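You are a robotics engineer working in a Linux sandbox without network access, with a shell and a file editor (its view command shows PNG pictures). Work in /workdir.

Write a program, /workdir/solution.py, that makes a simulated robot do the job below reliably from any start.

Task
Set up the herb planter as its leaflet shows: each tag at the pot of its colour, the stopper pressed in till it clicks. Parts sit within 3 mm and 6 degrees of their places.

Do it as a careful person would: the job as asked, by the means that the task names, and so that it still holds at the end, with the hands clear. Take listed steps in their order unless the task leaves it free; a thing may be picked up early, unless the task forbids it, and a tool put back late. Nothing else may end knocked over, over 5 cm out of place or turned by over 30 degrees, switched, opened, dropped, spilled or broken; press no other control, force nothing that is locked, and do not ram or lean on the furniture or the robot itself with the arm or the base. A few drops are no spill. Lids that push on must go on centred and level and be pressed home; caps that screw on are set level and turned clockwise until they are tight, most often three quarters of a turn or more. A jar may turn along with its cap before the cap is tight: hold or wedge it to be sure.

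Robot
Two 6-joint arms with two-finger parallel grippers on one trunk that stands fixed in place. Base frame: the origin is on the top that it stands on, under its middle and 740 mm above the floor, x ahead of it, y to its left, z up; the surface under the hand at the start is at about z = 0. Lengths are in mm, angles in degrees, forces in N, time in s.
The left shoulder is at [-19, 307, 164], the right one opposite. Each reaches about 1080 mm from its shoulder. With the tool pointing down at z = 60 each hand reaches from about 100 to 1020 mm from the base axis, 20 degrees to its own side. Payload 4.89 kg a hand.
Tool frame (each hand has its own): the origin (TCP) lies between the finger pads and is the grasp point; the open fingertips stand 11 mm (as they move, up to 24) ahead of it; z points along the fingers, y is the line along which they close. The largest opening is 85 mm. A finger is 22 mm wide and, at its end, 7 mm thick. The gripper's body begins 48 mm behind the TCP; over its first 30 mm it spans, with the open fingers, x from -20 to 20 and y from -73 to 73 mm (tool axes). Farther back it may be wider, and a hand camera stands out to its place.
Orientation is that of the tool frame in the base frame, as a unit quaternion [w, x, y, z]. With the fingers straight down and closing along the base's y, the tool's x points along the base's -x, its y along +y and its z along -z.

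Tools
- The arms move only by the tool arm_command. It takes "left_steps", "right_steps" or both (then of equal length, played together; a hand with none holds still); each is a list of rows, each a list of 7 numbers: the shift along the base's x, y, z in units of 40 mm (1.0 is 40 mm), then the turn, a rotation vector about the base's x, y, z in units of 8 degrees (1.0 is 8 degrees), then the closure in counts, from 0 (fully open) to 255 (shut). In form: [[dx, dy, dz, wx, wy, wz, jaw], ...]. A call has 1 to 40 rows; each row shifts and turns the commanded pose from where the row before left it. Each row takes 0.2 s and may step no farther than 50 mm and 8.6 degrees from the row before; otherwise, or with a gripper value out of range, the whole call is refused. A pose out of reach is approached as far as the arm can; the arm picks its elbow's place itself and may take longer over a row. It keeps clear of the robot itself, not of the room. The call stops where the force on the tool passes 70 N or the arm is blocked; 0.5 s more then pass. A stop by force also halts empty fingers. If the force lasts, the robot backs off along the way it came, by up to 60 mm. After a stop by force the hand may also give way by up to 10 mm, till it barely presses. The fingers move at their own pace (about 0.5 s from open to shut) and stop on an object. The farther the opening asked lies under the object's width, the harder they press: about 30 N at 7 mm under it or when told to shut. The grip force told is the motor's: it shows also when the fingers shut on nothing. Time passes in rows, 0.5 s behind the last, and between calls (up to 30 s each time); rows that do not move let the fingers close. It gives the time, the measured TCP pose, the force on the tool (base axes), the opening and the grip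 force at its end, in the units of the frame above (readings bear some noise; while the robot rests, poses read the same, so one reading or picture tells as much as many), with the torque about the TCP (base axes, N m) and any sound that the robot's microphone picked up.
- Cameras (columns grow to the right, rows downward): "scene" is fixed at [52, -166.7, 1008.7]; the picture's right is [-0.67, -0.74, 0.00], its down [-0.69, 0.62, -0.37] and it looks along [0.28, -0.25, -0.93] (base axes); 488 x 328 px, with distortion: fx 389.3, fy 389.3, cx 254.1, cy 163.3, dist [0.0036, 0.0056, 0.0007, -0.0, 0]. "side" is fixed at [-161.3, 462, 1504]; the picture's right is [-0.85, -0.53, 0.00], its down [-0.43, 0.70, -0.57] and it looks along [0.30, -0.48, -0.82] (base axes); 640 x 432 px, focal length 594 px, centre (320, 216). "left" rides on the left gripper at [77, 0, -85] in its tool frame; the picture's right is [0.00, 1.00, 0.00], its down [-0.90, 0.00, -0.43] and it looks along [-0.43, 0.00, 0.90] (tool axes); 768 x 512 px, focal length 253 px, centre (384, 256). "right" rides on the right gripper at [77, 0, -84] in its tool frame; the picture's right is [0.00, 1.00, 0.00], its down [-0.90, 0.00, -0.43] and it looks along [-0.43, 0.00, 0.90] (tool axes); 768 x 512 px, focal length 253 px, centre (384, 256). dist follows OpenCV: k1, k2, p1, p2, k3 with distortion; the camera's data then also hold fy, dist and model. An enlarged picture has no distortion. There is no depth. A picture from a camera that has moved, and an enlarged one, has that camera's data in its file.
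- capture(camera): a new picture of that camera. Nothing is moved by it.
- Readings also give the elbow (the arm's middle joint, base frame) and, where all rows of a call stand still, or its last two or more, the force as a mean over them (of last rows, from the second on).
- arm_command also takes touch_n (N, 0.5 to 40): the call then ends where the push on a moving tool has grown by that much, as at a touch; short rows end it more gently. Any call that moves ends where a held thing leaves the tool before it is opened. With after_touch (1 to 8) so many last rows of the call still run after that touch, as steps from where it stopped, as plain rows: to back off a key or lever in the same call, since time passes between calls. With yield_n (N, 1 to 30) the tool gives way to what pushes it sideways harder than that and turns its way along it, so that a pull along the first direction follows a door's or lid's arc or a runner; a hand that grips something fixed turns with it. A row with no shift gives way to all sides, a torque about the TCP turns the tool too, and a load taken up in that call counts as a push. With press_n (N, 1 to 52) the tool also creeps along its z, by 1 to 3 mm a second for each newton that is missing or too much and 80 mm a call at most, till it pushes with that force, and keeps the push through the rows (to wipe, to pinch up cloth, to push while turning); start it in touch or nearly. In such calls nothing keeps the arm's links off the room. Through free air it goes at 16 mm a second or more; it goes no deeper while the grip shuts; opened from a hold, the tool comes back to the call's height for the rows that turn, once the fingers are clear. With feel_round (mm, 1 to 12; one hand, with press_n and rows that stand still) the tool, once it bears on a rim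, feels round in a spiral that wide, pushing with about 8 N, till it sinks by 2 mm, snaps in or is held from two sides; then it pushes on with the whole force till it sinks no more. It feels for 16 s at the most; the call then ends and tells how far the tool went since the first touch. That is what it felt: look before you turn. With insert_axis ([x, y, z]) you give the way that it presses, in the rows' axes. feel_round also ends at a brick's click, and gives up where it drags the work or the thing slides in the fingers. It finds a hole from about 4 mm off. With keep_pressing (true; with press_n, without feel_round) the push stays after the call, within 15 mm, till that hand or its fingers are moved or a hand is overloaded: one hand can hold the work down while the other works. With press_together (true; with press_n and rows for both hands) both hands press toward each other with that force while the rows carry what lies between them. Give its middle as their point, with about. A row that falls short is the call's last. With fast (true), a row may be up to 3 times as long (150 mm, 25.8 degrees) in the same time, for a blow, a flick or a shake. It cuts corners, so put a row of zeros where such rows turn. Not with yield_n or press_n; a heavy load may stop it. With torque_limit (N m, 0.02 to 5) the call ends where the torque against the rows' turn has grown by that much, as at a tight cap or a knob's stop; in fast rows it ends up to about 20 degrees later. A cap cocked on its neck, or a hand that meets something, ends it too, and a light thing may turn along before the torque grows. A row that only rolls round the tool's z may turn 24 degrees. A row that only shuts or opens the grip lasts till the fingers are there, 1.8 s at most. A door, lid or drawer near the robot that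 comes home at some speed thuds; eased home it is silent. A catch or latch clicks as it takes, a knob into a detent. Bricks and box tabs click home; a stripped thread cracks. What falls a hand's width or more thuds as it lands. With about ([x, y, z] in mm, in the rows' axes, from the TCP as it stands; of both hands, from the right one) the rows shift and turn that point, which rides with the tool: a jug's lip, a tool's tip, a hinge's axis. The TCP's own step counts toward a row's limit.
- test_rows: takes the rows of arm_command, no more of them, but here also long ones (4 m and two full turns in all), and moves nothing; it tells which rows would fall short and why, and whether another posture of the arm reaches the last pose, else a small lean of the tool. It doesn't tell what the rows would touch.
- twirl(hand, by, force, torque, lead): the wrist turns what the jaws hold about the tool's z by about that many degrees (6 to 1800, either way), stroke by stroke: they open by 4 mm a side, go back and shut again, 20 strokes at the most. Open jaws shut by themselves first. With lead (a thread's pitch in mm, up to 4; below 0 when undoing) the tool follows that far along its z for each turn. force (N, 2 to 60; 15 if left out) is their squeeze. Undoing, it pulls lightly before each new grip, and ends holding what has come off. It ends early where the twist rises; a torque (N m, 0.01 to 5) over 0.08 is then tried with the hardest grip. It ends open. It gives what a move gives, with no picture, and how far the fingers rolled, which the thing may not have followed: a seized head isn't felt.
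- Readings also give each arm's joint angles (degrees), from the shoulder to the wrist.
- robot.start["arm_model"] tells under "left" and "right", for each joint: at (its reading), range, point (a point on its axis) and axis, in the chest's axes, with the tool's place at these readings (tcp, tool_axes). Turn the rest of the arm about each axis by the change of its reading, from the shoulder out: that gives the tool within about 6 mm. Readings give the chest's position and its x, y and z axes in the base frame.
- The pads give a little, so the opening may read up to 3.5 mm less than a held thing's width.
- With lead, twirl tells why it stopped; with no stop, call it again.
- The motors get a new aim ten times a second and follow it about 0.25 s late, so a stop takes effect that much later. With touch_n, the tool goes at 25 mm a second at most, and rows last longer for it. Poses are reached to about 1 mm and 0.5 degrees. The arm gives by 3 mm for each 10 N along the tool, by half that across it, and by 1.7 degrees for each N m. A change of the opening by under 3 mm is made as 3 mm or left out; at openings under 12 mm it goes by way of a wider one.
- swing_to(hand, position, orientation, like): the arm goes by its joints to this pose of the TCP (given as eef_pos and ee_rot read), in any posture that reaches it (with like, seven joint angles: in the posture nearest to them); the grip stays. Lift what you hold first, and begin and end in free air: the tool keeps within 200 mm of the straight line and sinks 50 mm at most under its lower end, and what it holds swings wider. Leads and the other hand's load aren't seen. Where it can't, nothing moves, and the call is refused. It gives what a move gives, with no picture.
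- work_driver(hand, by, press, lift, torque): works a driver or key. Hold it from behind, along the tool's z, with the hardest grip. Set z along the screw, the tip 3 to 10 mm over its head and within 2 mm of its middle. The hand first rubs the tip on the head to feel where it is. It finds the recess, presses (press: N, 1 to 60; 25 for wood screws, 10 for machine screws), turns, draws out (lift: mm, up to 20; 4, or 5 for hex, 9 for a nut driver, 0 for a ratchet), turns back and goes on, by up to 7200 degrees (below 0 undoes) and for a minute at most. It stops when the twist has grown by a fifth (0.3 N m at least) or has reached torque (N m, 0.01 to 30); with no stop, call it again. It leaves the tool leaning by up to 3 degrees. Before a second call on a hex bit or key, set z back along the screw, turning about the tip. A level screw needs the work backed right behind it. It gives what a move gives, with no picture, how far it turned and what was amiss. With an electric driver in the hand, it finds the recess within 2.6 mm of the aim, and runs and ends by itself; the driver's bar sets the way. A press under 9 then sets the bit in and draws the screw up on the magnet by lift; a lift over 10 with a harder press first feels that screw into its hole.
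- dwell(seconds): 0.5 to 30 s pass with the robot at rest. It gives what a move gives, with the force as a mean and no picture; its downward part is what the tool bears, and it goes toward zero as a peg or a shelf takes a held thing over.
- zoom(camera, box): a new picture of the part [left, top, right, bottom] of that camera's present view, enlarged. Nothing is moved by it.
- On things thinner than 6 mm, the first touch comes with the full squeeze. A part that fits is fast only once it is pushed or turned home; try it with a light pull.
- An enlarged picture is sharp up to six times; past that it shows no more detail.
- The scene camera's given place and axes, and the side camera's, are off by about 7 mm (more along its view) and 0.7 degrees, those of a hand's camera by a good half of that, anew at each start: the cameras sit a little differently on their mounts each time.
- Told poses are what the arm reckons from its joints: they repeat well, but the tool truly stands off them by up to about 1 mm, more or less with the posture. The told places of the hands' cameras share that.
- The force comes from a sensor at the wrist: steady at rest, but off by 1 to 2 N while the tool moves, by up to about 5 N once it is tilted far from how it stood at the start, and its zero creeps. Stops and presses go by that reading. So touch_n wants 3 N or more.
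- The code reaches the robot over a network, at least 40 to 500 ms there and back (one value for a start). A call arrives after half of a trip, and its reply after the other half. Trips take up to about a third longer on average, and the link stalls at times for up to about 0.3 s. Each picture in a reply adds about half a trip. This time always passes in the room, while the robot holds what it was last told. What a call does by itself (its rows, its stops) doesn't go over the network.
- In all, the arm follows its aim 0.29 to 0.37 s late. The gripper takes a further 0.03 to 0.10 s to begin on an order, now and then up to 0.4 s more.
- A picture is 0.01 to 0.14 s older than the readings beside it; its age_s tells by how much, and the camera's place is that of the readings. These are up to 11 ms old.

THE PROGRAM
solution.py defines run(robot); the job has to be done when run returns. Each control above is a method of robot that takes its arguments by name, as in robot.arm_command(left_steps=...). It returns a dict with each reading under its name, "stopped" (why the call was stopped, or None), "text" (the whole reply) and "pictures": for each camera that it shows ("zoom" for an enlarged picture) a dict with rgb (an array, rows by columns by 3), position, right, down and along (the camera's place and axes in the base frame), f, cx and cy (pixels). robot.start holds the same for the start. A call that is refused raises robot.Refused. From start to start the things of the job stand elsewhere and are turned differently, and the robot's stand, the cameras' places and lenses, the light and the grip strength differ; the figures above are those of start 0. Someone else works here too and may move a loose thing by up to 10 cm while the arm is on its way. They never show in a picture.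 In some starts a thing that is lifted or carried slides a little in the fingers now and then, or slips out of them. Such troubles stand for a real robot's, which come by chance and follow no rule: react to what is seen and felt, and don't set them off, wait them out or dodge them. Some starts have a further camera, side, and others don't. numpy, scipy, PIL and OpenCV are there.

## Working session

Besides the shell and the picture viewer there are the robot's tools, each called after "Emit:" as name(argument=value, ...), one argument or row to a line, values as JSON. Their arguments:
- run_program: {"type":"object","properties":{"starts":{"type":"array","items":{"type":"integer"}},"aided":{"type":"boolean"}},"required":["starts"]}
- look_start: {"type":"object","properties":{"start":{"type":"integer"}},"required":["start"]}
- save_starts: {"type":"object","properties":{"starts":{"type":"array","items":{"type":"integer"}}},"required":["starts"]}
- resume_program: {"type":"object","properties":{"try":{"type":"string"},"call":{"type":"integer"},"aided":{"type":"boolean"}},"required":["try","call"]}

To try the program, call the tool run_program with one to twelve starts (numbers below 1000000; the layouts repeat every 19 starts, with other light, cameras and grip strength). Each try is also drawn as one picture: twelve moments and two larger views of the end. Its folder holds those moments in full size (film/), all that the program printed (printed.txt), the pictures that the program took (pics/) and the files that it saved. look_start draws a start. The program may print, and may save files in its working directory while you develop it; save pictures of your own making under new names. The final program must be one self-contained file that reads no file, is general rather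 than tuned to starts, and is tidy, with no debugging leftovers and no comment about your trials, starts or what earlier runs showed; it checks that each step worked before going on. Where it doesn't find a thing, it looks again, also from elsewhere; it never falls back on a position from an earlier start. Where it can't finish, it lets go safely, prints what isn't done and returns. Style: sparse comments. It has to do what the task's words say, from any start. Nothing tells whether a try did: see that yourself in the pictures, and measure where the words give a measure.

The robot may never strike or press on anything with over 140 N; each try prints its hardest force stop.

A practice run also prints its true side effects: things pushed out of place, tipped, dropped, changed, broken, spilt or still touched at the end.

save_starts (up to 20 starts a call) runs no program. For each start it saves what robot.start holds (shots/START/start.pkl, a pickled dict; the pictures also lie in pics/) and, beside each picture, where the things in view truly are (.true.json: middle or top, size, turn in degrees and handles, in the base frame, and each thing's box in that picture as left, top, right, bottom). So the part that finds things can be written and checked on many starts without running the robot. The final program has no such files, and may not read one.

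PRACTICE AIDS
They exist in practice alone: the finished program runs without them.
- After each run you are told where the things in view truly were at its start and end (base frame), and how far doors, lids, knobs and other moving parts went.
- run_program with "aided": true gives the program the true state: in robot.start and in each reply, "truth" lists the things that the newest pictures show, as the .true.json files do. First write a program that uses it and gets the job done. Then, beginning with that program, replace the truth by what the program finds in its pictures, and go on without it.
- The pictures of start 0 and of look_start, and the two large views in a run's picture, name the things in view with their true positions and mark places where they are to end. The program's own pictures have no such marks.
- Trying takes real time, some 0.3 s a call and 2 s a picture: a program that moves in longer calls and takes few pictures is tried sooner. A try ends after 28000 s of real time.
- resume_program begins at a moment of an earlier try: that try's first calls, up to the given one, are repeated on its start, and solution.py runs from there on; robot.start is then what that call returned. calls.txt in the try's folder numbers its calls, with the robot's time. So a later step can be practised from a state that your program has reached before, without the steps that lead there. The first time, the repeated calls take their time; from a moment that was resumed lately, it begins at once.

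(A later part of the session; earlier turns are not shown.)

```bash
cd /workdir && cat dev/src/f_scene* dev/src/g_plan*
```

```text
# ---------------------------------------------------------------- keeping track of the table

class Scene(Mover):
    """Finds the things with the hands' cameras, and notices when they have moved."""

    def __init__(self, robot):
        super().__init__(robot)
        self.parts = make_parts()
        self.deck, self.tank, self.holder, self.leaflet = self.parts[0], make_tank(), make_holder(), make_leaflet()
        self.stopper, self.pots, self.tags = self.parts[1], self.parts[4:7], self.parts[7:]
        self.supports = self.holder, self.tank, self.deck
        self.things = [self.tank, self.leaflet, self.holder] + self.parts
        self.last_seen, self.missed = {}, set()

    def others(self, thing):
        return [t for t in self.things if t.pose is not None and t is not thing]

    def base_of(self, part):
        return self.tank if part is self.deck else self.deck

    def seat(self, part):
        return self.base_of(part).pose @ part.seat

    def sights(self, thing, views):
        return [(view, view.depths(self.others(thing), thing.colour)) for view in views]

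    def look(self, arm):
        if arm.held:
            arm.held.pose = arm.tool @ arm.hold
        picture = self.robot.capture(camera=arm.name)["pictures"][arm.name]
        return View(picture, arm, np.vstack([MAST] + [each.balls() for each in self.arms]))

    def make_way(self, arm, park):
        """Parks the other arm, if need be after this one has got out of its way."""
        try:
            self.park(self.other(arm), park)
        except Trouble:
            self.park(arm)
            self.park(self.other(arm), park)

    def look_at(self, target, distance, earlier=(), arms=None):
        """A view of a point from a direction unlike those of earlier views, or None."""
        unlike = [unit(view.eye - target) for view in earlier]
        skip = [t for t in self.standing() if t.distance(target[None])[0] < 5]
        options = []
        for arm in arms or self.arms:
            park = self.parks(self.other(arm))[0]
            cost, tool = self.vantage(arm, target, distance, unlike, park, skip)
            options.append((cost + (not arm.calibrated) * (arm is self.arms[1]), arm, park, tool))
        for _, arm, park, tool in sorted(options, key=FIRST):
            if tool is not None:
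                try:
                    self.make_way(arm, park)
                    self.travel(arm, tool)
                    return self.look(arm)
                except Trouble as trouble:
                    print(f"No view with the {arm.name} hand: {trouble}")
        return None

    def look_round(self, targets, distance, arms=None):
        views = []
        for target in targets:
            view = self.look_at(np.array(target, float), distance, views, arms)
            views += [view] * (view is not None)
        return views

    def adjust(self, views, things, freedom=resting):
        """Fits things and the cameras' mounts to views."""
        free = {thing: freedom(thing) for thing in things if thing.pose is not None}
        free.update({view.arm.mount: MOUNT_PLAY for view in views})
        return fit(views, free, self.others(None))

    def calibrate(self, arm, views=()):
        """Learns how a hand's camera sits, from views of the deck from three sides."""
        spots = [carry(self.deck.pose, (x, 0, DECK_TOP)) for x in (60, -60, 0)]
        close = self.look_round(spots, 230, [arm])
        known = [t for t in [self.tank, self.holder] + self.parts if t in self.standing()]
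        self.adjust(list(views) + close, known, resting if views else lambda thing: ((0.03,) * 6, np.eye(3)))
        arm.calibrated = True
        self.note("calibrated", self.deck, arm.name, np.r_[arm.mount.pose[:3, 3], twist(np.eye(4), arm.mount.pose)])
        return close

    def put(self, thing, pose):
        """Notes a thing's pose, and with it those of the parts fitted to it."""
        thing.pose = pose
        if thing is self.tank and pose is not None and pose[1, 0] > 0:
            thing.pose = pose @ turn(Z, 180)
        if thing is self.deck and self.deck.fitted and pose is not None:
            for part in self.parts[1:]:
                if part.fitted:
                    part.pose = pose @ part.seat
            if self.tank.pose is None or norm((pose - self.tank.pose)[:2, 3]) > 3:
                self.tank.pose = pose @ inv(DECK_ON_TANK)

    def search(self, thing, views, centre, radius):
        """How well the best pose of a thing agrees with views, and that pose."""
        sights, others = self.sights(thing, views), self.others(thing)
        if thing is self.leaflet:
            starts = [shift(*self.tank.pose[:3, 3] + (160, y, 0)) @ turn(Z, -90) for y in (-60, 0, 60)]
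            starts = [settle(thing, pose, sights) for pose in starts]
        elif thing is self.holder:
            tags = [p for p in self.tags if p.pose is not None and not p.fitted and p.pose[2, 2] > 0.9]
            starts = [shift(*tag.pose[:2, 3]) @ frame(tag.pose[:3, :3]) @ flip @ shift(*-slot[:2, 3])
                      for tag in tags for flip in tag.symmetry for slot in SLOTS]
            starts.sort(key=lambda pose: -sum((np.abs(carry(inv(pose), tag.centre)[:2]) < (65, 45)).all() for tag in tags))
            starts = starts[:6]
        else:
            return locate(thing, sights, others, self.supports, centre, radius)
        return max([(0.0, None)] + [polish(thing, pose, sights, others) for pose in starts], key=FIRST)

    def identify(self, views, things, least=0.2):
        """Looks in views for those of things whose place is unknown."""
        for thing in things:
            if thing.pose is None:
                whole = (np.array([400, -200, 0]), 700) if self.tank.pose is None else (self.tank.centre, 600)
                score, pose = self.search(thing, views, *self.last_seen.get(thing, whole))
                self.note("identify", thing, score, pose)
                if score > (0.4 if thing is self.holder else least):
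                    self.put(thing, pose)

    def identify_parts(self, views):
        """The pots first, and the holder by the tags that stand in it."""
        self.identify(views, [self.tank, self.deck] + self.parts[4:])
        if self.holder.pose is None:
            self.identify(views, [self.holder])
            for tag in self.tags:
                if self.holder.pose is not None and tag.pose is not None and over(self.holder, tag.centre):
                    tag.pose[2, 3] = 5 if tag.pose[2, 2] > 0.9 else tag.pose[2, 3]
        self.identify(views, self.parts[1:4])

    def survey(self):
        right, left = self.arms
        self.follow(left, line(left.tool, shift(330, 140, 470) @ DOWN))
        self.follow(right, line(right.tool, shift(330, -280, 470) @ DOWN))
        views = [self.look(arm) for arm in self.arms]
        self.things += room_around(views)
        for spot in ((400, -200, 0), (350, -400, 0), (350, 0, 0)):
            self.identify(views, [self.tank])
            if self.tank.pose is None:
                views += self.look_round([spot], 500)
        if self.tank.pose is None:
            raise Trouble("the tank was not found")
        self.identify(views, [self.leaflet], least=0)
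        x, y, _ = self.tank.centre
        views += self.look_round([(x - 50, y + 280, 30), (x - 20, y - 300, 30), (x - 230, y - 200, 30)], 380)
        self.identify(views, [self.deck])
        self.find(self.deck)
        self.adjust(views, [self.tank, self.deck])
        self.identify(views, self.pots)
        views += self.calibrate(right, views)
        self.identify_parts(views)
        self.adjust(views, [self.tank, self.holder] + self.parts)
        self.things[-3:] = room_around(views)
        for part in self.parts:
            self.find(part)

    def find(self, thing):
        """Looks from more and more places till a thing's place is known."""
        x, y, _ = self.tank.centre
        spots = [(x + dx, y + dy, 30) for dx, dy in ((0, -310), (-220, -300), (130, -310), (-220, 0), (-150, 280), (80, 280))]
        if thing in self.last_seen:
            near = self.last_seen[thing][0] * (1, 1, 0) + 40 * Z
            spots = [near, near] + sorted(spots, key=lambda spot: norm(spot - near))
        views = []
        for i, spot in enumerate(spots):
            if thing.pose is not None:
                break
            if i == 2:
                self.last_seen.pop(thing, None)
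            view = self.look_at(np.array(spot, float), 300, views[-1:])
            if view is not None:
                views.append(view)
                self.identify_parts(views[-3:])
        if thing.pose is None:
            raise Trouble(f"the {thing.name} was not found")

    def lose(self, thing, radius=160):
        if thing.pose is not None:
            self.last_seen[thing] = thing.centre, radius
        thing.pose = None

    def track(self, thing, view):
        """Measures a thing afresh in a view; tells whether it has moved, or is lost."""
        known, centre, others = thing.pose, thing.centre, self.others(thing)
        edges, fitted = best_fit([view], thing, others, [(0, known, staying(thing), (6, 3, 2)),
                                                         (0.1, known, resting(thing), (8, 5, 3, 2))])
        self.note("refresh", thing, edges, fitted)
        if edges < 0.6:
            sights = self.sights(thing, [view])
            colours, seen = view.overlap(thing, fitted, sights[0][1])
            rival, pose = max(polish(thing, known, sights, others), self.search(thing, [view], centre, 150), key=FIRST)
            self.note("rival", thing, rival, pose, colours, seen)
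            if rival > max(0.25, colours * (0.3 + 1.2 * edges)):
                if norm(carry(pose, thing.middle) - centre) > 6 or not thing.solids[0].is_round and norm(twist(pose, known)) > 8:
                    self.put(thing, pose)
                    return True
            elif seen > 0.4 and colours < 0.1 and edges < 0.4 and thing not in self.missed:
                self.missed.add(thing)
                self.lose(thing)
                return True
        self.put(thing, fitted if edges > 0.35 else known)
        return norm(thing.centre - centre) > 6

    def refresh(self, view, target):
        """Tracks a target, and follows the loose things near it that have clearly gone; tells whether any has moved."""
        moved = self.track(target, view)
        if moved and self.holder.pose is not None and self.holder.distance(view.eye[None])[0] < 250:
            score, _ = polish(self.holder, self.holder.pose, self.sights(self.holder, [view]), self.others(self.holder))
            self.note("refresh", self.holder, score, self.holder.pose)
            if score < 0.3 and not view.hidden(carry(self.holder.pose, [HOLDER_TOP * Z]), [])[0]:
                for part in self.parts:
                    if part in self.standing() and not part.fitted and over(self.holder, part.centre):
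                        self.lose(part)
                self.lose(self.holder)
        for thing in self.parts:
            if thing in self.standing() and thing is not target and not thing.fitted and norm(thing.centre - view.eye) < 300:
                score, seen = view.overlap(thing, thing.pose, self.sights(thing, [view])[0][1])
                if seen > 0.6 and score < 0.1:
                    rival, pose = self.search(thing, [view], thing.centre, 130)
                    self.note("rival", thing, rival, pose)
                    if rival > 0.35 and norm(carry(pose, thing.middle) - thing.centre) > 12:
                        self.put(thing, pose)
                        moved = True
        return moved

    def note(self, *args):
        pass


# ---------------------------------------------------------------- choosing grasps

# park is the other arm's posture, hand the tool's pose in the part's frame, pick and place are turns of the part
Plan = namedtuple("Plan", "cost arm park grip hand pick place goal", defaults=[None] * 7)
STRADDLE = frame(np.array([Y, X, -Z]).T)


class Goal(namedtuple("Goal", "base spot")):
    """A place for a part: a pose on a thing or, with no base, on the table."""

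    @property
    def pose(self):
        return self.base.pose @ self.spot if self.base else self.spot


def spins_for(part, pose, way):
    """Those of a part's symmetries with which the tool comes from above and its fingers close level."""
    tools = pose @ np.array(part.symmetry) @ way
    slopes = np.abs(tools[:, 2, 1])
    return [part.symmetry[i] for i in np.argsort(slopes) if tools[i, 2, 2] < -0.45 and slopes[i] < 0.2]


def hands(part, ends):
    """Ways to hold a part that suit both ends (pose, floor) of its move: cost, grip, tool in its frame, spins."""
    found = []
    for grip, lean in product(part.grips, range(-180, 180, 10)):
        way = turn(Z, grip.spin) @ turn(X, -lean) @ STRADDLE
        spins = [spins_for(part, pose, way) for pose, _ in ends]
        if not all(spins) or len(part.symmetry) == 1 and abs(lean) > 10:
            continue
        tip, layers = fingertip(grip.width), len(np.unique(grip.patch[:, :2], axis=0))
        origins = grip.patch.mean(0) + carry(way, list(product(range(-20, 21), [0], np.arange(-14, 16) - tip)))
        x, _, z = np.moveaxis((grip.patch - origins[:, None]) @ way[:3, :3], 2, 0)
        pinched = (np.abs(x) < 9.5) & (z < tip - 2) & (z > tip - 34)
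        touch = pinched.sum(1) / min(layers, 5)
        offset = (x * pinched).sum(1) / np.maximum(pinched.sum(1), 1)
        tips = origins[:, None] + carry(way, hand_balls(grip.width)[:15:5, :3])
        free = np.min([carry(pose @ spin[0], tips)[..., 2].min(1) - 3.7 - floor for (pose, floor), spin in zip(ends, spins)], 0)
        slant = np.mean([tilt(pose @ spin[0] @ way @ DOWN) for (pose, _), spin in zip(ends, spins)])
        view = np.degrees(np.arccos(unit(origins + (way @ CAMERA)[:3, 3] - grip.patch.mean(0))[:, 2]))
        cost = (0.15 * np.maximum(10 - touch, 0) + 0.03 * np.maximum(touch - 10, 0) + 0.5 * np.maximum(2.5 - free, 0)
                + 0.06 * np.abs(offset) + slant / 60 + np.maximum(view - 48, 0) / 18
                + np.maximum(22 - view, 0) / 30 * (part.sink > 30))
        cost[(touch < 4) | (free < 0.8)] = np.inf
        kinds = (touch > 0, touch <= touch[cost.argmin()] - 3, offset > 4.5, offset < -4.5, free > 6.5)
        for i in {np.where(kind, cost, np.inf).argmin() for kind in kinds if np.isfinite(cost[kind]).any()}:
            found.append((cost[i], grip, shift(*origins[i]) @ way, spins))
    return sorted(found, key=FIRST)


def floor_under(part, pose):
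    return min(carry(pose, s.points)[:, 2].min() for s in part.solids if s.colour)


def above(part, pose, tool, load):
    """How far to raise a tool so that the fingertips are well over a part."""
    top = max(carry(pose, s.points)[:, 2].max() for s in part.solids)
    return max(top + 18 - (carry(tool, load[:, :3])[:, 2] - load[:, 3]).min(), 25)


class Planner(Scene):
    """Chooses the hand, and the way to hold a part."""

    def __init__(self, robot):
        super().__init__(robot)
        self.failed = []

    def grasp_costs(self, arm, park, part, poses, grip, hand):
        """The cost of coming down on a part at each of poses, and the postures there."""
        load = np.vstack([hand_balls(grip.width + 2 * grip.play), hand_balls(grip.width)[:15:5]])
        tools = np.array(poses) @ hand
        lift = max(above(part, poses[0], tools[0], load), part.sink + 25)
        skip = [part] + [self.tank] * (part is self.deck and over(self.tank, carry(poses[0], part.middle)))
        give = [0.7 * (t in self.tags and part in self.tags) for t in self.standing() if t not in skip] + [0] * 3
        costs = np.zeros(len(tools))
        for height in (0, lift / 3, lift):
            good = np.isfinite(costs)
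            if good.any():
                joints = arm.inverse(shift(z=height) @ tools[good])
                room = self.room(arm, joints, load, skip, park) + give
                tight = (1 / np.clip(room, 0.1, 1.6) - 1 / 1.6).sum(1) + np.maximum(1 - arm.slack(joints) / 8, 0)
                costs[good] += np.where(room.min(1) > 0.1, tight, np.inf)
        return costs, arm.inverse(tools)

    def floor(self, part, pose):
        """The level of the surface around a part at a pose."""
        spot = carry(pose, part.middle)
        tops = [t.pose[2, 3] + t.high[2] for t in self.supports if t is not part and t.pose is not None and over(t, spot)]
        return floor_under(part, pose) if part is self.deck else max(tops + [0])

    def plan(self, part, goal, limit=np.inf):
        """The cheapest way to take a part and set it at a goal, if one costs less than a limit."""
        best = Plan(limit)
        ways = hands(part, [(pose, self.floor(part, pose)) for pose in (part.pose, goal.pose)])
        for rank, arm in product(range(2), self.arms):
            park = self.parks(self.other(arm))[rank]
            for cost, grip, hand, (picks, places) in ways:
                cost += rank + 1.0 * (not arm.calibrated)
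                if cost > best.cost - 0.3:
                    break
                cost += 1.5 * sum(p.arm is arm and norm(twist(p.hand, hand)) < 15 for p in self.failed)
                take, start = self.grasp_costs(arm, park, part, part.pose @ picks, grip, hand)
                if cost + take.min() < best.cost:
                    give, end = self.grasp_costs(arm, park, part, goal.pose @ places, grip, hand)
                    total = cost + take[:, None] + give + np.nan_to_num(norm((start[:, None] - end) * JOINT_PACE)) / 150
                    i, j = np.unravel_index(total.argmin(), total.shape)
                    if total[i, j] < best.cost:
                        best = Plan(total[i, j], arm, park, grip, hand, picks[i], places[j], goal)
        return best

    def best_pose(self, arm, park, part, poses, grip, hand):
        """The cost and index of the one of a part's poses at which a hand comes down best."""
        costs, joints = self.grasp_costs(arm, park, part, poses, grip, hand)
        costs += np.nan_to_num(norm((joints - arm.joints) * JOINT_PACE)) / 150
        return costs.min(), costs.argmin()

    def replan(self, plan):
        """A plan with the turn at the goal that suits the part as it now sits in the fingers."""
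        part, hand = plan.arm.held, inv(plan.arm.hold)
        spins = [plan.place] + list(part.symmetry)
        return plan._replace(place=spins[self.best_pose(plan.arm, plan.park, part, plan.goal.pose @ spins, plan.grip, hand)[1]])

    def stopovers(self, part):
        """Free places at which a part can be set down for a new grip."""
        others = self.others(part)
        if part in self.tags and self.holder.pose is not None:
            for slot in SLOTS:
                if all(norm((self.holder.pose @ slot - t.pose)[:2, 3]) > 22 for t in self.standing() if t in self.parts):
                    yield Goal(self.holder, slot)
        x, y, _ = self.tank.centre
        spots = np.array(list(product(np.arange(200, x - 90, 20), np.arange(y - 240, y + 240, 20), [20])))
        space = np.min([t.distance(spots) for t in others] + [ball_gaps(spots[None], a.balls())[0] for a in self.arms], 0)
        spot = spots[np.argmax(np.minimum(space - part.radius, 100) - 0.05 * norm(spots - part.centre))]
        for (way, support), spin in product(rests(part, self.supports), (0, 180, 90, 270)):
            steady = 45 < tilt(way) < 120 or tilt(way) < 45 and part.solids[1].high[0] > max(9, part.high[0] / 2)
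            if support is None and steady and not (spin and is_upright_round(part, way)):
                yield Goal(None, shift(*spot[:2]) @ turn(Z, spin) @ way)

    def choose(self, part):
        """The plan for a part's next move: to its seat or, if that is much easier, to a stopover."""
        seat, here = Goal(self.base_of(part), part.seat), part.pose
        best = self.plan(part, seat, 40)
        for goal in list(self.stopovers(part)) if best.cost > 6 else ():
            part.pose = goal.pose
            later = self.plan(part, seat, min(best.cost - 3, 8))
            part.pose = here
            first = self.plan(part, goal, best.cost - later.cost - 2) if later.arm else later
            if first.arm:
                best = first._replace(cost=first.cost + later.cost + 2)
        if not best.arm:
            raise Trouble(f"no hand gets at the {part.name}")
        return best
```

```bash
cd /workdir && cat dev/src/h_job* dev/debug.py dev/build.py dev/cases.py dev/tplan.py; cat /tmp/t7.py
```

```text
# ---------------------------------------------------------------- the job

def gap(plan):
    """How far the held part is over its goal."""
    return (plan.arm.tool @ plan.arm.hold - plan.goal.pose)[2, 3]


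def hover(plan, height):
    """The tool's pose with the held part's foot at a height over its hole."""
    return shift(z=plan.arm.held.sink + height) @ plan.goal.pose @ plan.place @ inv(plan.arm.hold)


class Job(Planner):
    """Fits the parts one by one, and checks each."""

    def __init__(self, robot):
        super().__init__(robot)
        self.stopper_home, self.way_back = False, None

    def lower(self, arm, depth, force):
        """Goes straight down till the tool meets something; tells whether it did."""
        end = shift(z=-depth) @ arm.tool
        stopped = self.command(arm, line(arm.tool, end, 3), touch_n=force)["stopped"]
        short = arm.tool[2, 3] - end[2, 3]
        if not stopped and short > 2:
            self.command(arm, line(arm.tool, shift(z=short) @ arm.tool, 10))
        return bool(stopped) or short > 2

    def push(self, arm, force, rows, **options):
        self.command(arm, [arm.tool] * rows, press_n=force, insert_axis=[0, 0, -1], **options)

    def lift(self, arm, height):
        """Goes straight up; after a push, part of the first move only takes the load off."""
        end = shift(z=height) @ arm.tool
        self.command(arm, line(arm.tool, end, 10) + [end])
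        if norm((end - arm.tool)[:3, 3]) > 4:
            self.follow(arm, line(arm.tool, end, 10))

    def straddle(self, part, plan):
        """Brings the open fingers down around a part; tells whether it was still there."""
        arm, opening = plan.arm, plan.grip.width + 2 * plan.grip.play
        self.make_way(arm, plan.park)
        part.pose = part.pose @ plan.pick
        height = above(part, part.pose, part.pose @ plan.hand, hand_balls(opening))
        self.set_jaws(arm, opening)
        self.travel(arm, shift(z=height) @ part.pose @ plan.hand)
        if self.refresh(self.look(arm), part):
            return False
        self.follow(arm, line(arm.tool, shift(z=height - 10) @ part.pose @ plan.hand, 10))
        goal = part.pose @ plan.hand
        blocked = self.lower(arm, arm.tool[2, 3] - goal[2, 3], 6) and arm.tool[2, 3] - goal[2, 3] > 2.5
        if self.refresh(self.look(arm), part) or blocked:
            self.note("blocked", part, blocked, arm.tool[2, 3] - goal[2, 3])
            self.lift(arm, height)
            return False
        goal = part.pose @ plan.hand
        if norm((goal - arm.tool)[:2, 3]) > 1.3:
            self.follow(arm, [frame(goal[:3, :3], (*goal[:2, 3], arm.tool[2, 3]))])
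        return True

    def take(self, part):
        """Picks a part up; gives the plan by which it did."""
        for _ in range(4):
            self.find(part)
            plan = self.choose(part)
            self.note("plan", part, plan)
            self.failed.append(plan)
            if not plan.arm.calibrated:
                self.calibrate(plan.arm)
            if self.straddle(part, plan):
                break
        else:
            self.lose(part)
            raise Trouble(f"the fingers did not get around the {part.name}")
        arm, grip = plan.arm, plan.grip
        self.set_jaws(arm, max(grip.width - 14, 0))
        hold = inv(arm.tool) @ part.pose
        arm.held, arm.grip, arm.hold = part, grip, shift(y=-carry(hold, grip.patch.mean(0))[1]) @ hold
        in_holder = self.holder.pose is not None and over(self.holder, part.centre)
        origin = Goal(self.holder, inv(self.holder.pose) @ part.pose) if in_holder else Goal(None, part.pose)
        self.way_back = plan._replace(goal=origin, place=np.eye(4))
        self.note("closed", part, arm.width)
        if not arm.has_hold():
            raise Trouble(f"the fingers did not close on the {part.name}")
        self.lift(arm, part.sink + 12)
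        return plan

    def sight_held(self, arm, view):
        """Measures how the held part sits in the fingers: as it was taken, unless it has clearly slid."""
        part = arm.held
        if not arm.has_hold():
            raise Trouble(f"the {part.name} is no longer in the fingers")
        start, spin = arm.tool @ arm.hold, 0.01 if part.solids[0].is_round else 0.5
        axes = (start @ turn(Z, arm.grip.spin))[:3, :3]
        trials = [(0, start, ((0.2, 0.3, 0.2, 0.4, 0.2, spin), axes), (6, 4, 3, 2))]
        trials += [(0.1, shift(z=-drop) @ start, ((0.2, 0.3, 1, 0.4, 0.2, spin), axes), (6, 4, 3, 2)) for drop in (4, 8)]
        trials += [(0.2, start, ((0.4, 2, 2, 4, 0.5, spin), axes), (14, 9, 5, 3, 2, 2))]
        share, part.pose = best_fit([view], part, self.others(None), trials)
        self.note("held", part, {0: share}, inv(start) @ part.pose, view)
        arm.hold = inv(arm.tool) @ part.pose

    def line_up(self, plan):
        """Brings the held part to just over its hole, by sight of both; tells whether the hole was still there."""
        arm, base = plan.arm, plan.goal.base
        first = hover(plan, 22)
        if base is self.tank:
            aside = shift(z=100) @ first @ shift(x=-90)
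            if self.room(arm, arm.inverse(aside), self.load(arm, arm.width, arm.hold, arm.held)).min() > 1.5:
                first = aside
        for tool in (first, None):
            self.travel(arm, hover(plan, 7) if tool is None else tool)
            view = self.look(arm)
            self.sight_held(arm, view)
            if base and (tool is first or base is not self.tank) and self.track(base, view):
                return False
        return True

    def insert(self, plan, nudge):
        """Lowers the held part, feeling for the hole if it misses; tells whether it went in."""
        arm, part = plan.arm, plan.arm.held
        snaps = part is self.stopper and plan.goal.base is self.deck
        self.follow(arm, line(arm.tool, shift(*nudge) @ hover(plan, 3), 8, 3))
        clicks = self.clicks
        self.lower(arm, gap(plan) + 6, 5)
        self.note("lowered", part, gap(plan), arm.force)
        if gap(plan) > (7.5 if snaps else 5.5) and plan.goal.base in (self.deck, self.holder):
            self.push(arm, 10, 3, feel_round=4)
            self.note("felt", part, gap(plan))
        if snaps and gap(plan) < 13:
            self.push(arm, 36, 10)
            self.command(arm, [arm.tool])
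            self.stopper_home = self.clicks > clicks
            self.note("pushed", part, gap(plan), self.stopper_home, arm.force)
        # a part may have slid down in the fingers unseen, so a little short of the full depth counts
        if not (snaps and self.stopper_home) and gap(plan) > (np.clip(part.sink - 5, 4.5, 14) if plan.goal.base else 14):
            return False
        arm.hold = inv(arm.tool) @ shift(z=-gap(plan)) @ arm.tool @ arm.hold
        return True

    def set_in(self, plan):
        arm, part = plan.arm, plan.arm.held
        for nudge in ((0, 0), (0, 0), (1.5, 0), (-1.5, 0), (0, 1.5), (0, -1.5)):
            try:
                if plan.goal.base:
                    self.find(plan.goal.base)
                plan = self.replan(plan)
                if self.line_up(plan) and self.insert(plan, nudge):
                    return
            except Trouble as trouble:
                if not arm.has_hold():
                    raise
                print(f"Setting the {part.name} in: {trouble}")
            self.lift(arm, np.clip(TANK_TOP + 35 - floor_under(part, arm.tool @ arm.hold), 0, 70))
        raise Trouble(f"the {part.name} did not go in")

    def let_go(self, arm):
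        part = arm.held
        part.pose, arm.held, arm.hold = arm.tool @ arm.hold, None, None
        self.set_jaws(arm, arm.grip.width + 2 * arm.grip.play)
        self.lift(arm, above(part, part.pose, arm.tool, hand_balls(arm.opening)))

    def press_stopper(self):
        """Pushes the stopper home with the shut fingertips."""
        part, options, clicks = self.stopper, [], self.clicks
        hand, poses = shift(z=part.high[2] + fingertip(0)) @ STRADDLE, self.seat(part) @ part.symmetry
        for arm in self.calibrated():
            park = self.parks(self.other(arm))[0]
            cost, i = self.best_pose(arm, park, part, poses, Grip(0, 0, 0, None), hand)
            options.append((cost, arm, park, poses[i] @ hand))
        _, arm, park, tool = min(options, key=FIRST)
        self.make_way(arm, park)
        self.set_jaws(arm, 0)
        self.travel(arm, shift(z=25) @ tool)
        self.lower(arm, 28, 5)
        self.push(arm, 42, 10)
        self.note("pressed", part, arm.tool[2, 3] - tool[2, 3], arm.force)
        self.stopper_home = self.clicks > clicks or abs(arm.tool[2, 3] - tool[2, 3]) < 2
        self.lift(arm, 40)

    def calibrated(self):
        return [arm for arm in self.arms if arm.calibrated]

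    def inspect(self, part, views):
        """Measures a part at or over its seat; gives the share of its edges that are seen there."""
        base = self.base_of(part)
        edges, pose = best_fit(views, base, self.others(part), [(0, base.pose, staying(base), (6, 3, 2)),
                                                                (0.1, base.pose, resting(base), (8, 5, 3, 2))])
        base.pose = pose if edges > 0.35 else base.pose
        seat, spin = self.seat(part), 0.01 if part.solids[0].is_round else 1
        trials = [(0, seat, ((0.3, 0.3, 0.5, 0.5, 0.5, spin), np.eye(3)), (8, 5, 3, 2))]
        trials += [(0.12, shift(z=raised * part.sink) @ seat, ((1, 1, 2, 1.5, 1.5, spin), np.eye(3)), (8, 5, 3, 2))
                   for raised in (0.15, 0.35, 0.6, 1)]
        share, part.pose = best_fit(views, part, self.others(None), trials)
        self.note("check", part, {0: share}, inv(seat) @ part.pose, views[0])
        return share

    def is_at_seat(self, part, distance=2.8, angle=5.5):
        error = inv(self.seat(part)) @ part.pose
        askew = tilt(error) if part.solids[0].is_round else min(norm(twist(spin, error)) for spin in part.symmetry)
        return norm(carry(error, part.middle) - part.middle) < distance and askew < angle

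    def confirm(self, part, views):
        """Notes a part as fitted if it is seen at its seat, at first sight or from two more sides."""
        seen = bool(views) and self.inspect(part, views) > 0.5
        if not (seen and self.is_at_seat(part)):
            part.pose = self.seat(part)
            views = self.look_round([part.centre + part.sink / 2 * Z] * 2, 200, self.calibrated())
            seen = bool(views) and self.inspect(part, views) > 0.42
        if not seen:
            self.lose(part)
        elif self.is_at_seat(part) or part is self.stopper and self.stopper_home:
            heading = np.degrees(np.arctan2(part.pose[1, 0], part.pose[0, 0]))
            level = shift(*part.pose[:2, 3], self.seat(part)[2, 3]) @ turn(Z, heading)
            part.pose, part.fitted = level if part is self.deck else self.seat(part), True

    def bring(self, part):
        """Takes a part to its seat, or to a stopover; gives the arm that did."""
        plan = self.take(part)
        self.set_in(plan)
        self.failed, clicks = [], self.clicks
        self.let_go(plan.arm)
        self.stopper_home |= part is self.stopper and plan.goal.base is self.deck and self.clicks > clicks
        return plan.arm

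    def free_hands(self):
        """Puts back what a hand still holds, and forgets the place of what it has lost."""
        for arm in self.arms:
            part = arm.held
            if part is None:
                continue
            try:
                if arm.has_hold():
                    self.set_in(self.way_back)
            except Trouble as trouble:
                print(f"Putting the {part.name} back: {trouble}")
                if arm.has_hold():
                    self.lower(arm, 110, 5)
            try:
                self.let_go(arm)
            finally:
                self.lose(part, 250)

    def attempt(self, part):
        self.free_hands()
        self.find(self.base_of(part))
        self.find(part)
        stuck = part is self.stopper and self.is_at_seat(part, 8, 15)
        views = [] if stuck or self.is_at_seat(part) else [self.look(self.bring(part))]
        if not self.is_at_seat(part, 10, 20):
            return
        if part is self.stopper and not self.stopper_home:
            self.press_stopper()
            views = []
        self.confirm(part, views)

    def install(self, part):
        for _ in range(7):
            if part.fitted:
                return
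            try:
                self.attempt(part)
            except Trouble as trouble:
                print(f"Fitting the {part.name}: {trouble}")
        if not part.fitted:
            raise Trouble(f"the {part.name} could not be fitted")

    def review(self):
        """Looks the planter over once more, for parts that have since left their seats."""
        views = self.look_round([carry(self.deck.pose, (x, 0, 30)) for x in (-70, 90)], 230, self.calibrated())
        for part in self.parts[1:]:
            part.fitted = False
            self.confirm(part, views)

    def run(self):
        try:
            self.survey()
            self.note("surveyed")
            for part in self.parts:
                self.install(part)
            self.review()
            for part in self.parts:
                self.install(part)
        except Trouble as trouble:
            print(f"Giving up: {trouble}")
        for step in (self.free_hands, *(partial(self.park, arm) for arm in self.arms)):
            with suppress(Trouble):
                step()
        missing = [part.name for part in self.parts if not part.fitted]
        print("Not fitted: " + ", ".join(missing) if missing else "The planter is set up.")


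def run(robot):
    Job(robot).run()


import pickle, time, builtins, traceback, os
NAMES={'planter deck':'deck','filler stopper':'stopper','gauge tube':'gauge tube','gauge float':'float','orange basil pot':'basil pot','blue chive pot':'chive pot','yellow thyme pot':'thyme pot','orange basil tag':'basil tag','blue chive tag':'chive tag','yellow thyme tag':'thyme tag','planter tank':'tank','planter parts holder':'holder','herb planter leaflet':'leaflet'}
np.set_printoptions(suppress=True, precision=1, linewidth=200)
STATE = dict(n=0, clock=0, truth={}, log='log.txt', sheet=[], t0=time.process_time())
def print(*a):
    with open(STATE['log'], 'a') as f: builtins.print(f"[{STATE['n']} {STATE['clock']:.0f}s]", *a, file=f)
def _truth(r):
    T = r.get('truth')
    if T:
        for t in (T['things'] if isinstance(T, dict) else T):
            if t['name'] in NAMES: STATE['truth'][NAMES[t['name']]] = (t, STATE['n'])
class Recorder:
    def __init__(s, robot):
        s.robot, s.start, s.Refused, s.rec = robot, robot.start, robot.Refused, []
        _truth(s.start)
    def __getattr__(s, name):
        def call(**k):
            STATE['n'] += 1
            try: r = getattr(s.robot, name)(**k)
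            except s.Refused as e:
                s.rec.append((name, k, str(e))); raise
            STATE['clock'] = r.get('clock', STATE['clock']); _truth(r)
            q = dict(r); q['pictures'] = {c: {a: b for a, b in p.items() if a != 'rgb'} for c, p in (r.get('pictures') or {}).items()}
            s.rec.append((name, k, q))
            if r.get('stopped') and 'touch_n' not in k or 'heard' in r.get('text', ''):
                print('   >>', r.get('stopped'), [l for l in r['text'].splitlines() if 'heard' in l])
            return r
        return call
def _err(thing, pose):
    if thing.name not in STATE['truth'] or pose is None: return ''
    t, n = STATE['truth'][thing.name]
    d = carry(pose, thing.middle) - t['centre']
    yaw = (np.degrees(np.arctan2(pose[1, 0], pose[0, 0])) - t['yaw'] + 90) % 180 - 90
    return f"| err {d} yaw {'-' if thing.solids[0].is_round else round(yaw, 1)} tilt {tilt(pose):.0f}/{t['tilt']}" + ('' if n >= STATE['n'] - 0 else f' (old {n})')
def _six(T): return np.r_[T[:3, 3], twist(np.eye(4), T)]
def _crop(job, view, part, label):
    c = view.project(part.centre); h = int(np.clip(part.radius * view.focal / norm(part.centre - view.eye) * 1.5, 50, 380)); k = 130 / h
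    im = cv2.warpAffine(np.clip(view.image, 0, 255).astype(np.uint8), np.array([[k, 0, -(c[0] - h) * k], [0, k, -(c[1] - h) * k]]), (260, 260), flags=cv2.INTER_CUBIC)
    for t in {part, job.base_of(part)}:
        if t.pose is None: continue
        P, N, o, w = view.edges(t, job.others(t), 2)
        for p, oo, ww in zip(view.project(P), o, w):
            cv2.circle(im, tuple(np.int32((p - c + h) * k * 16).tolist()), 10, (0, 255, 255) if abs(oo) < .8 and ww[0] > .15 * ww[1] else (255, 0, 255), -1, cv2.LINE_AA, 4)
    cv2.putText(im, f"{STATE['n']} {label}", (3, 12), 0, .42, (255, 255, 0), 1)
    STATE['sheet'].append(im)
def _note(self, what, thing=None, *a):
    name = thing.name if thing else ''
    if what in ('identify', 'refresh', 'rival'):
        print(f'  {what} {name} {a[0]:.2f}', None if a[1] is None else carry(a[1], thing.middle), _err(thing, a[1]), *[round(float(x), 2) for x in a[2:]])
    elif what == 'plan':
        P = a[0]; h = turn(Z, -P.grip.spin) @ P.hand
        print(f"PLAN {name} {P.arm.name} cost {P.cost:.1f} lean {np.degrees(np.arctan2(-h[1, 2], -h[2, 2])):.0f} w{P.grip.width} hand {P.hand[:3, 3]} to {P.goal.base and P.goal.base.name} {P.goal.pose[:3, 3]}")
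    elif what in ('held', 'check'):
        print(f'  {what} {name}', [round(float(v), 2) for v in a[0].values()], _six(a[1]), *[round(float(x), 2) for x in a[3:]], _err(thing, thing.pose), _err(self.base_of(thing), self.base_of(thing).pose) * (what == 'check'))
        _crop(self, a[2], thing, what + ' ' + name)
    elif what == 'surveyed':
        print('SURVEY walls', [t.pose[:2, 3] for t in self.things[-3:-1]], 'rel', self.things[-3].pose[1, 3] + 200 - self.tank.centre[1], self.things[-2].pose[0, 3] - 200 - self.tank.centre[0], 'mount', _six(self.arms[0].mount.pose))
        for t in self.things[:-3]: print('     ', t.name, None if t.pose is None else t.centre, _err(t, t.pose))
    else:
        print(f'  {what} {name}', *[round(float(x), 1) if isinstance(x, (float, np.floating)) else x for x in a])
Scene.note = _note
SNAPS = []
def _vs(v): return dict(n=v.n, arm=v.arm.name, balls=v.balls, told=v.told, focal=v.focal, centre=v.centre)
def _hook(cls, kind, getpart, getviews):
    old = getattr(cls, kind)
    def new(self, *a):
        SNAPS.append(dict(kind=kind, part=getpart(a).name, views=[_vs(v) for v in getviews(a)], things=[(t.name, None if t.pose is None else t.pose.copy(), t.fitted) for t in self.things],
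            arms=[dict(tool=m.tool, width=m.width, hold=m.hold, held=m.held and m.held.name, grip=m.grip and tuple(m.grip), mount=m.mount.pose, gain=m.gain, joints=m.joints) for m in self.arms], truth=dict(STATE['truth'])))
        return old(self, *a)
    setattr(cls, kind, new)
_hook(Job, 'sight_held', lambda a: a[0].held, lambda a: [a[1]])
_hook(Scene, 'track', lambda a: a[0], lambda a: [a[1]])
_hook(Job, 'inspect', lambda a: a[0], lambda a: a[1])
_look = Scene.look
def _look2(self, arm):
    v = _look(self, arm); v.n = STATE['n']; return v
Scene.look = _look2
def run(robot):
    R = Recorder(robot); job = Job(R); STATE['job'] = job
    try: job.run()
    except Exception: print('CRASH', traceback.format_exc())
    print('cpu', round(time.process_time() - STATE['t0']))
    if STATE['log'] == 'log.txt':
        pickle.dump(dict(start=robot.start, rec=R.rec), open('rec.pkl', 'wb'))
    pickle.dump(SNAPS, open(STATE['log'].replace('log.txt', 'snaps.pkl'), 'wb'))
    S = STATE['sheet']
    if S:
        S += [S[0] * 0] * (-len(S) % 6)
        cv2.imwrite(STATE['log'].replace('log.txt', 'sheet.jpg'), np.vstack([np.hstack(S[i:i + 6]) for i in range(0, len(S), 6)])[..., ::-1])
    builtins.print(*[l for l in open(STATE['log']) if any(k in l for k in ('Fitting', 'Setting', 'Giving', 'CRASH', 'Not fitted', 'set up', 'Putting'))][:8], sep='')
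import sys,glob,re
src=''.join(open(f).read() for f in sorted(glob.glob('/workdir/dev/src/*.py')))
if 'final' in sys.argv:
    src=re.sub(r'\n    def note\(self, \*args\):\n        pass\n','',src)
    src=re.sub(r'^ *self\.note\(.*\)\n','',src,flags=re.M)
    assert 'note(' not in src
else: src+=open('/workdir/dev/debug.py').read()
compile(src,'s','exec');open('/workdir/solution.py','w').write(src);print(len(src.splitlines()),'lines')
import sys,pickle,glob,os; sys.path.insert(0,'/workdir/dev')
from common import *; from pic import picfile
def load():
    src=''.join(open(f).read() for f in sorted(glob.glob('/workdir/dev/src/*.py')))
    G={'__name__':'sol'};exec(compile(src,'sol','exec'),G);return G
def cases(G,kind,want=lambda s:True,runs='*'):
    for f in sorted(glob.glob(f'/workdir/runs/{runs}_start*/snaps.pkl')):
        d=os.path.dirname(f);run,start=os.path.basename(d).split('_start')
        class R: pass
        R.start=pickle.load(open(d+'/rec.pkl','rb'))['start']
        job=G['Job'](R);base=list(job.things)
        for s in pickle.load(open(f,'rb')):
            s['id']=f"{int(run)}:{start}:{s['views'][0]['n']}"
            if s['kind']!=kind or not want(s): continue
            job.things=base; by={t.name:t for t in base}
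            for n,p,fit in s['things']:
                if n in by: by[n].pose,by[n].fitted=(None if p is None else p.copy()),fit
            for m,a in zip(job.arms,s['arms']):
                m.tool,m.width,m.hold,m.held,m.grip,m.gain,m.joints=a['tool'],a['width'],a['hold'],by.get(a['held']),a['grip'] and G['Grip'](*a['grip']),a['gain'],a['joints'];m.mount.pose=a['mount']
            views=[]
            for v in s['views']:
                T=v['told'];pic=dict(rgb=cv2.imread(picfile(run,start,v['n']))[...,::-1].copy(),position=T[:3,3],right=T[:3,0],down=T[:3,1],along=T[:3,2],f=v['focal'],cx=v['centre'][0]+.5,cy=v['centre'][1]+.5)
                views.append(G['View'](pic,job.arms[v['arm']=='left'],v['balls']))
            job.missed=set();job.last_seen={}
            t=s['truth'].get(s['part']);s['true']=t[0] if t else None
            yield s,job,by[s['part']],views
def crop(job,view,part,label='',size=380,k0=1.5):
    c=view.project(part.centre);h=int(np.clip(part.radius*view.focal/np.linalg.norm(part.centre-view.eye)*k0,50,380));k=size/2/h
    im=cv2.warpAffine(np.clip(view.image*1.3,0,255).astype(np.uint8),np.array([[k,0,-(c[0]-h)*k],[0,k,-(c[1]-h)*k]]),(size,size),flags=cv2.INTER_CUBIC)
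    P,N,o,w=view.edges(part,job.others(part),2)
    for p,oo,ww in zip(view.project(P),o,w):
        cv2.circle(im,tuple(np.int32((p-c+h)*k*16).tolist()),12,(0,255,255) if abs(oo)<.8 and ww[0]>.15*ww[1] else (255,0,255),-1,cv2.LINE_AA,4)
    cv2.putText(im,label,(3,12),0,.42,(255,255,0),1);return im
exec(open('/workdir/dev/plib.py').read())
from multiprocessing import Pool
from mock import Mock
np.set_printoptions(suppress=True,precision=1,linewidth=170)
def one(s):
    M=Mock(s,globals());J=Job(M);T={NAMES[t['name']]:t for t in M.T if t['name'] in NAMES}
    T.update({k:v for k,v in load(s+19 if s else 38)['log'][-1]['truth'].items() if k not in T})
    for t in J.things:
        t.pose=tpose(T[t.name],t)
    tx,ty,_=J.tank.centre
    J.things+=[Thing('wall',[block(3000,400,0,2000)],pose=shift(0,ty-638)),Thing('back',[block(400,3000,0,2000)],pose=shift(tx+505)),Thing('sill',[block(2000,134,245,287)],pose=shift(tx+305-1433,ty-438))]
    J.arms[0].calibrated=True;out=[]
    for p in J.parts:
        t0=time.time()
        try:
            P=J.choose(p)
            if P.goal.base not in (J.deck,J.tank): out.append('STAGE '+str(P.goal.base and P.goal.base.name))
            h=turn(Z,-P.grip.spin)@P.hand;lean=np.degrees(np.arctan2(-h[1,2],-h[2,2]))
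            out.append(f"{P.arm.name[0]}{[np.allclose(P.park,k) for k in J.parks(J.other(P.arm))].index(True)} {P.cost:.1f} {lean:.0f}{'F'*(P.grip.spin==90)}v{np.degrees(np.arccos(unit((P.hand@CAMERA)[:3,3]-P.grip.patch.mean(0))[2])):.0f}"+(f' t{time.time()-t0:.0f}' if time.time()-t0>5 else ''))
        except Trouble as e: out.append('FAIL')
        p.pose=J.seat(p);p.fitted=True
        if 'P' in dir() and P.arm: P.arm.calibrated=True
    print(s,'|'.join(out),flush=True)
Pool(2).map(one,[int(a) for a in sys.argv[1:]] or range(19),1)
import sys; sys.path.insert(0,'/workdir/dev')
from cases import *
np.set_printoptions(suppress=True,precision=1,linewidth=200)
G=load();globals().update({k:G[k] for k in ('fit','shift','turn','Z','carry','inv','norm','MAST','ball_gaps')})
out={'sill':[],'side':[]}
for f in sorted(glob.glob('/workdir/runs/0*/rec.pkl')):
    R=pickle.load(open(f,'rb'))
    if not isinstance(R,dict) or 'rec' not in R: continue
    s=int(f.split('start')[1].split('/')[0]);T=truth(s%19)['planter tank']['centre']
    ws={'side':G['Thing']("side wall",[G['block'](3000,400,0,2000)],pose=shift(0,T[1]-640)),'sill':G['Thing']('sill',[G['block'](2000,134,245,287)],pose=shift(T[0]-1135,T[1]-440))}
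    arm=G['Arm']('right',R['start'])
    for i,(n,k,r) in enumerate(R['rec'],1):
        if not isinstance(r,dict) or n!='arm_command' or 'right_steps' not in k: continue
        arm.read(r);B=arm.forward(arm.joints)[1][0]
        W=B[21,:3]+0.4*(B[22,:3]-B[21,:3])
        for nm,t in ws.items():
            g=t.distance(B[:,:3])-B[:,3];g[:4]=999
            out[nm].append((t.distance(W[None])[0],f.split('/')[3],i,'LEAN' if 'leant' in r['text'] else '',W-[T[0],T[1]-440,0],g.argmin(),round(g.min()),arm.joints))
for nm,o in out.items():
    print(nm)
    for x in sorted(o,key=lambda x:x[0])[:14]: print('  ',round(x[0]),*x[1:])
    print('  others')
    for x in sorted([x for x in o if x[5] not in (20,21,22)],key=lambda x:x[6])[:5]: print('  ',round(x[0]),*x[1:])
```

```bash
cd /workdir && export OMP_NUM_THREADS=1 && nproc && python /tmp/t7.py; grep -h SURVEY runs/01[6-9]*/log.txt | cut -c1-150
```

```text
1
sill
   65 018_start41 78 LEAN [-162.6   88.5  348.6] 21 20 [-25.3 -11.8 138.  116.5  91.1  -5.2]
   66 018_start41 81  [-164.6   88.1  349.6] 21 21 [-25.6 -12.2 138.1 116.1  90.7  -5.5]
   66 018_start41 79 LEAN [-163.    89.1  349.4] 21 21 [-25.2 -12.  138.  116.   91.1  -5.1]
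   69 017_start39 75  [-129.7  118.8  332.8] 21 16 [ -31.7  -10.9  140.2  129.2   90.3 -112.1]
   70 017_start39 77  [-130.   118.9  333.2] 21 16 [ -31.7  -11.   140.2  129.3   90.3 -112.1]
   71 019_start42 233  [-255.5  137.7  287.5] 21 18 [-57.2 -24.5 156.7 137.5  81.5 -57.7]
   71 019_start42 235  [-255.5  137.7  287.5] 21 18 [-57.2 -24.5 156.7 137.4  81.5 -57.7]
   74 019_start42 232  [-255.6  138.   309.3] 21 22 [-57.2 -29.  154.3 130.5  81.5 -57.7]
   76 019_start46 75  [-162.4   87.3  360.5] 21 32 [-25.5 -13.1 136.8 116.6  97.1 -45. ]
   76 019_start46 82  [-160.1   88.   360.5] 21 32 [-25.1 -12.8 136.6 116.7  97.2 135.3]
   77 019_start42 230  [-254.4  137.2  319.5] 21 26 [-56.9 -30.4 153.  127.9  81.6 -57. ]
   77 019_start46 83 LEAN [-157.5   90.4  360.8] 21 32 [-24.3 -12.6 136.4 117.5  97.2 136.2]
   77 019_start46 76 LEAN [-160.1   90.7  360.7] 21 32 [-24.5 -13.  136.7 117.5  97.1 -44. ]
   77 019_start42 236  [-255.7  138.   317.9] 21 26 [-57.2 -30.5 153.3 128.   81.5 -57.7]
  others
   145 018_start0 181  [-335.7  211.7  301. ] 26 23 [-79.8 -14.7 149.1 134.4  90.1 -81.1]
   145 018_start0 183  [-335.7  211.7  301. ] 26 23 [-79.8 -14.7 149.1 134.4  90.1 -81.1]
   149 018_start0 180  [-336.   211.7  320.9] 26 30 [-79.9 -18.1 147.2 129.2  90.1 -81.2]
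   151 018_start0 178  [-335.4  211.5  331.4] 26 36 [-79.7 -19.6 146.1 126.5  90.1 -81. ]
   151 018_start0 184  [-335.7  211.7  331.7] 26 36 [-79.8 -19.7 146.1 126.5  90.1 -81.1]
side
   70 017_start39 199  [-47.7  70.1 338.6] 21 11 [-31.4   2.2 127.4 105.9 109.4 142.7]
   70 017_start39 201  [-46.9  70.3 329.4] 21 11 [-31.3   3.3 128.  107.7 109.4 142.8]
   70 017_start39 202  [-47.   70.3 307.4] 21 11 [-31.3   5.9 129.5 111.8 109.4 142.8]
   71 017_start39 205  [-47.6  70.7 337.5] 21 12 [-31.3   2.3 127.5 106.4 109.3 142.8]
   71 017_start39 204  [-49.1  71.  307.7] 21 12 [-31.4   5.6 129.8 112.3 109.2 142.6]
   75 019_start45 222  [-53.6  74.6 350.3] 21 16 [-33.8   8.8 117.8  98.3 100.5 160.8]
   75 019_start45 223  [-53.6  74.6 350.3] 21 16 [-33.8   8.8 117.8  98.3 100.5 160.8]
   75 019_start45 219  [-52.6  74.7 337.3] 21 16 [-33.7  10.1 118.6 100.3 100.4 160.9]
   75 019_start45 220  [-51.8  75.  320.8] 21 16 [-33.6  11.8 119.6 103.  100.5 161. ]
   76 019_start45 204  [-51.3  76.2 319.6] 21 18 [-33.4  11.9 119.7 103.1 100.9 -19.2]
   76 019_start45 203  [-51.3  76.2 336.7] 21 18 [-33.4  10.2 118.6 100.4 100.9 -19.3]
   77 019_start45 206  [-51.9  76.6 349.6] 21 18 [-33.4   8.9 117.8  98.3 100.9 -19.3]
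   77 016_start39 228  [ -4.1  76.7 308.1] 21 17 [-26.8  10.  124.4 123.9 100.6 134.3]
   77 016_start39 229  [ -4.1  76.7 288.6] 21 17 [-26.8  12.3 125.5 127.4 100.6 134.3]
  others
   312 019_start43 19  [-267.4  312.   307.2] 14 50 [ 49.  -16.5 148.9 127.   98.7 -59.6]
   204 018_start40 12  [-318.4  204.1  377.1] 14 53 [ 17.1 -50.6 148.9 100.1  75.3  97.6]
   204 017_start40 12  [-318.6  203.8  377.9] 14 54 [ 16.9 -50.7 148.8  99.8  75.2  96.9]
   311 017_start41 12  [-213.   310.9  399.1] 14 54 [ 37.3 -20.7 135.2 114.4  89.8  77.6]
   325 019_start55 12  [-114.3  324.6  399.3] 14 54 [ 41.6  -8.1 126.3 118.1  90.   81.6]
[17 45s] SURVEY walls [array([   0. , -994.4]), array([947.9,   0. ])] rel -435.85333380244094 314.8661518494153 mount [ 0.9  1.1  3.4  0.1 -0.2 -0.4]
[17 43s] SURVEY walls [array([   0. , -856.3]), array([892.1,   0. ])] rel -447.285030302991 308.54188517246496 mount [-0.5  1.5 -8.1  0.6  0.1 -0.3]
[17 45s] SURVEY walls [array([   0. , -994.6]), array([948.3,   0. ])] rel -434.9238625733212 315.2783243104357 mount [ 0.9  1.2  3.5  0.1 -0.2 -0.4]
[17 46s] SURVEY walls [array([   0. , -855.8]), array([892.2,   0. ])] rel -446.6067120575001 308.7961103979487 mount [-0.4  1.3 -8.1  0.6  0.1 -0.3]
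[17 49s] SURVEY walls [array([   0. , -794.9]), array([938.2,   0. ])] rel -435.46882370045876 304.21061742941663 mount [-0.6  2.3 -0.1 -0.   0.1  0. 
[17 52s] SURVEY walls [array([   0. , -799.2]), array([954.2,   0. ])] rel -439.9267471309627 320.8460519336482 mount [ 3.6 -2.1  6.9  0.  -0.2 -0.2]
[17 46s] SURVEY walls [array([   0. , -994.1]), array([948.5,   0. ])] rel -435.5676615802264 315.48171171241444 mount [ 1.   0.9  3.7  0.1 -0.2 -0.4]
[17 50s] SURVEY walls [array([   0. , -794.5]), array([948.7,   0. ])] rel -434.8626441200481 314.55790445637285 mount [-0.5  2.4 -0.2  0.   0.1  0. ]
[17 52s] SURVEY walls [array([   0. , -798.8]), array([954.5,   0. ])] rel -439.70082991585434 321.11618496755267 mount [ 3.7 -2.1  6.7  0.  -0.3 -0.2
[18 67s] SURVEY walls [array([   0. , -843.8]), array([891.5,   0. ])] rel -432.5614271359492 307.7806116878651 mount [ 4.3  1.4  3.1 -0.  -0.4 -0.2]
[17 50s] SURVEY walls [array([   0. , -790.2]), array([933.7,   0. ])] rel -429.44648749640885 300.26813570724056 mount [-4.9  1.4  4.1 -0.  -0.1  0.1
[17 54s] SURVEY walls [array([   0. , -896.1]), array([939.7,   0. ])] rel -434.7189563037702 306.6096870985437 mount [-1.  -0.8  2.1 -0.1 -0.1  0.2]
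[17 52s] SURVEY walls [array([   0. , -796.9]), array([935.1,   0. ])] rel -436.18306040200906 301.94007985278677 mount [ 0.7 -2.6 -0.3 -0.4 -0.2  0.1
[17 51s] SURVEY walls [array([   0. , -742.9]), array([892.,   0.])] rel -434.22793214353567 309.17245511020144 mount [ 0.5  0.2 -2.8 -0.1  0.2  0.1]
[17 44s] SURVEY walls [array([   0. , -896.3]), array([947.5,   0. ])] rel -435.502739657546 314.26461654309446 mount [-0.5 -1.4  2.   0.   0.  -0.1]
```

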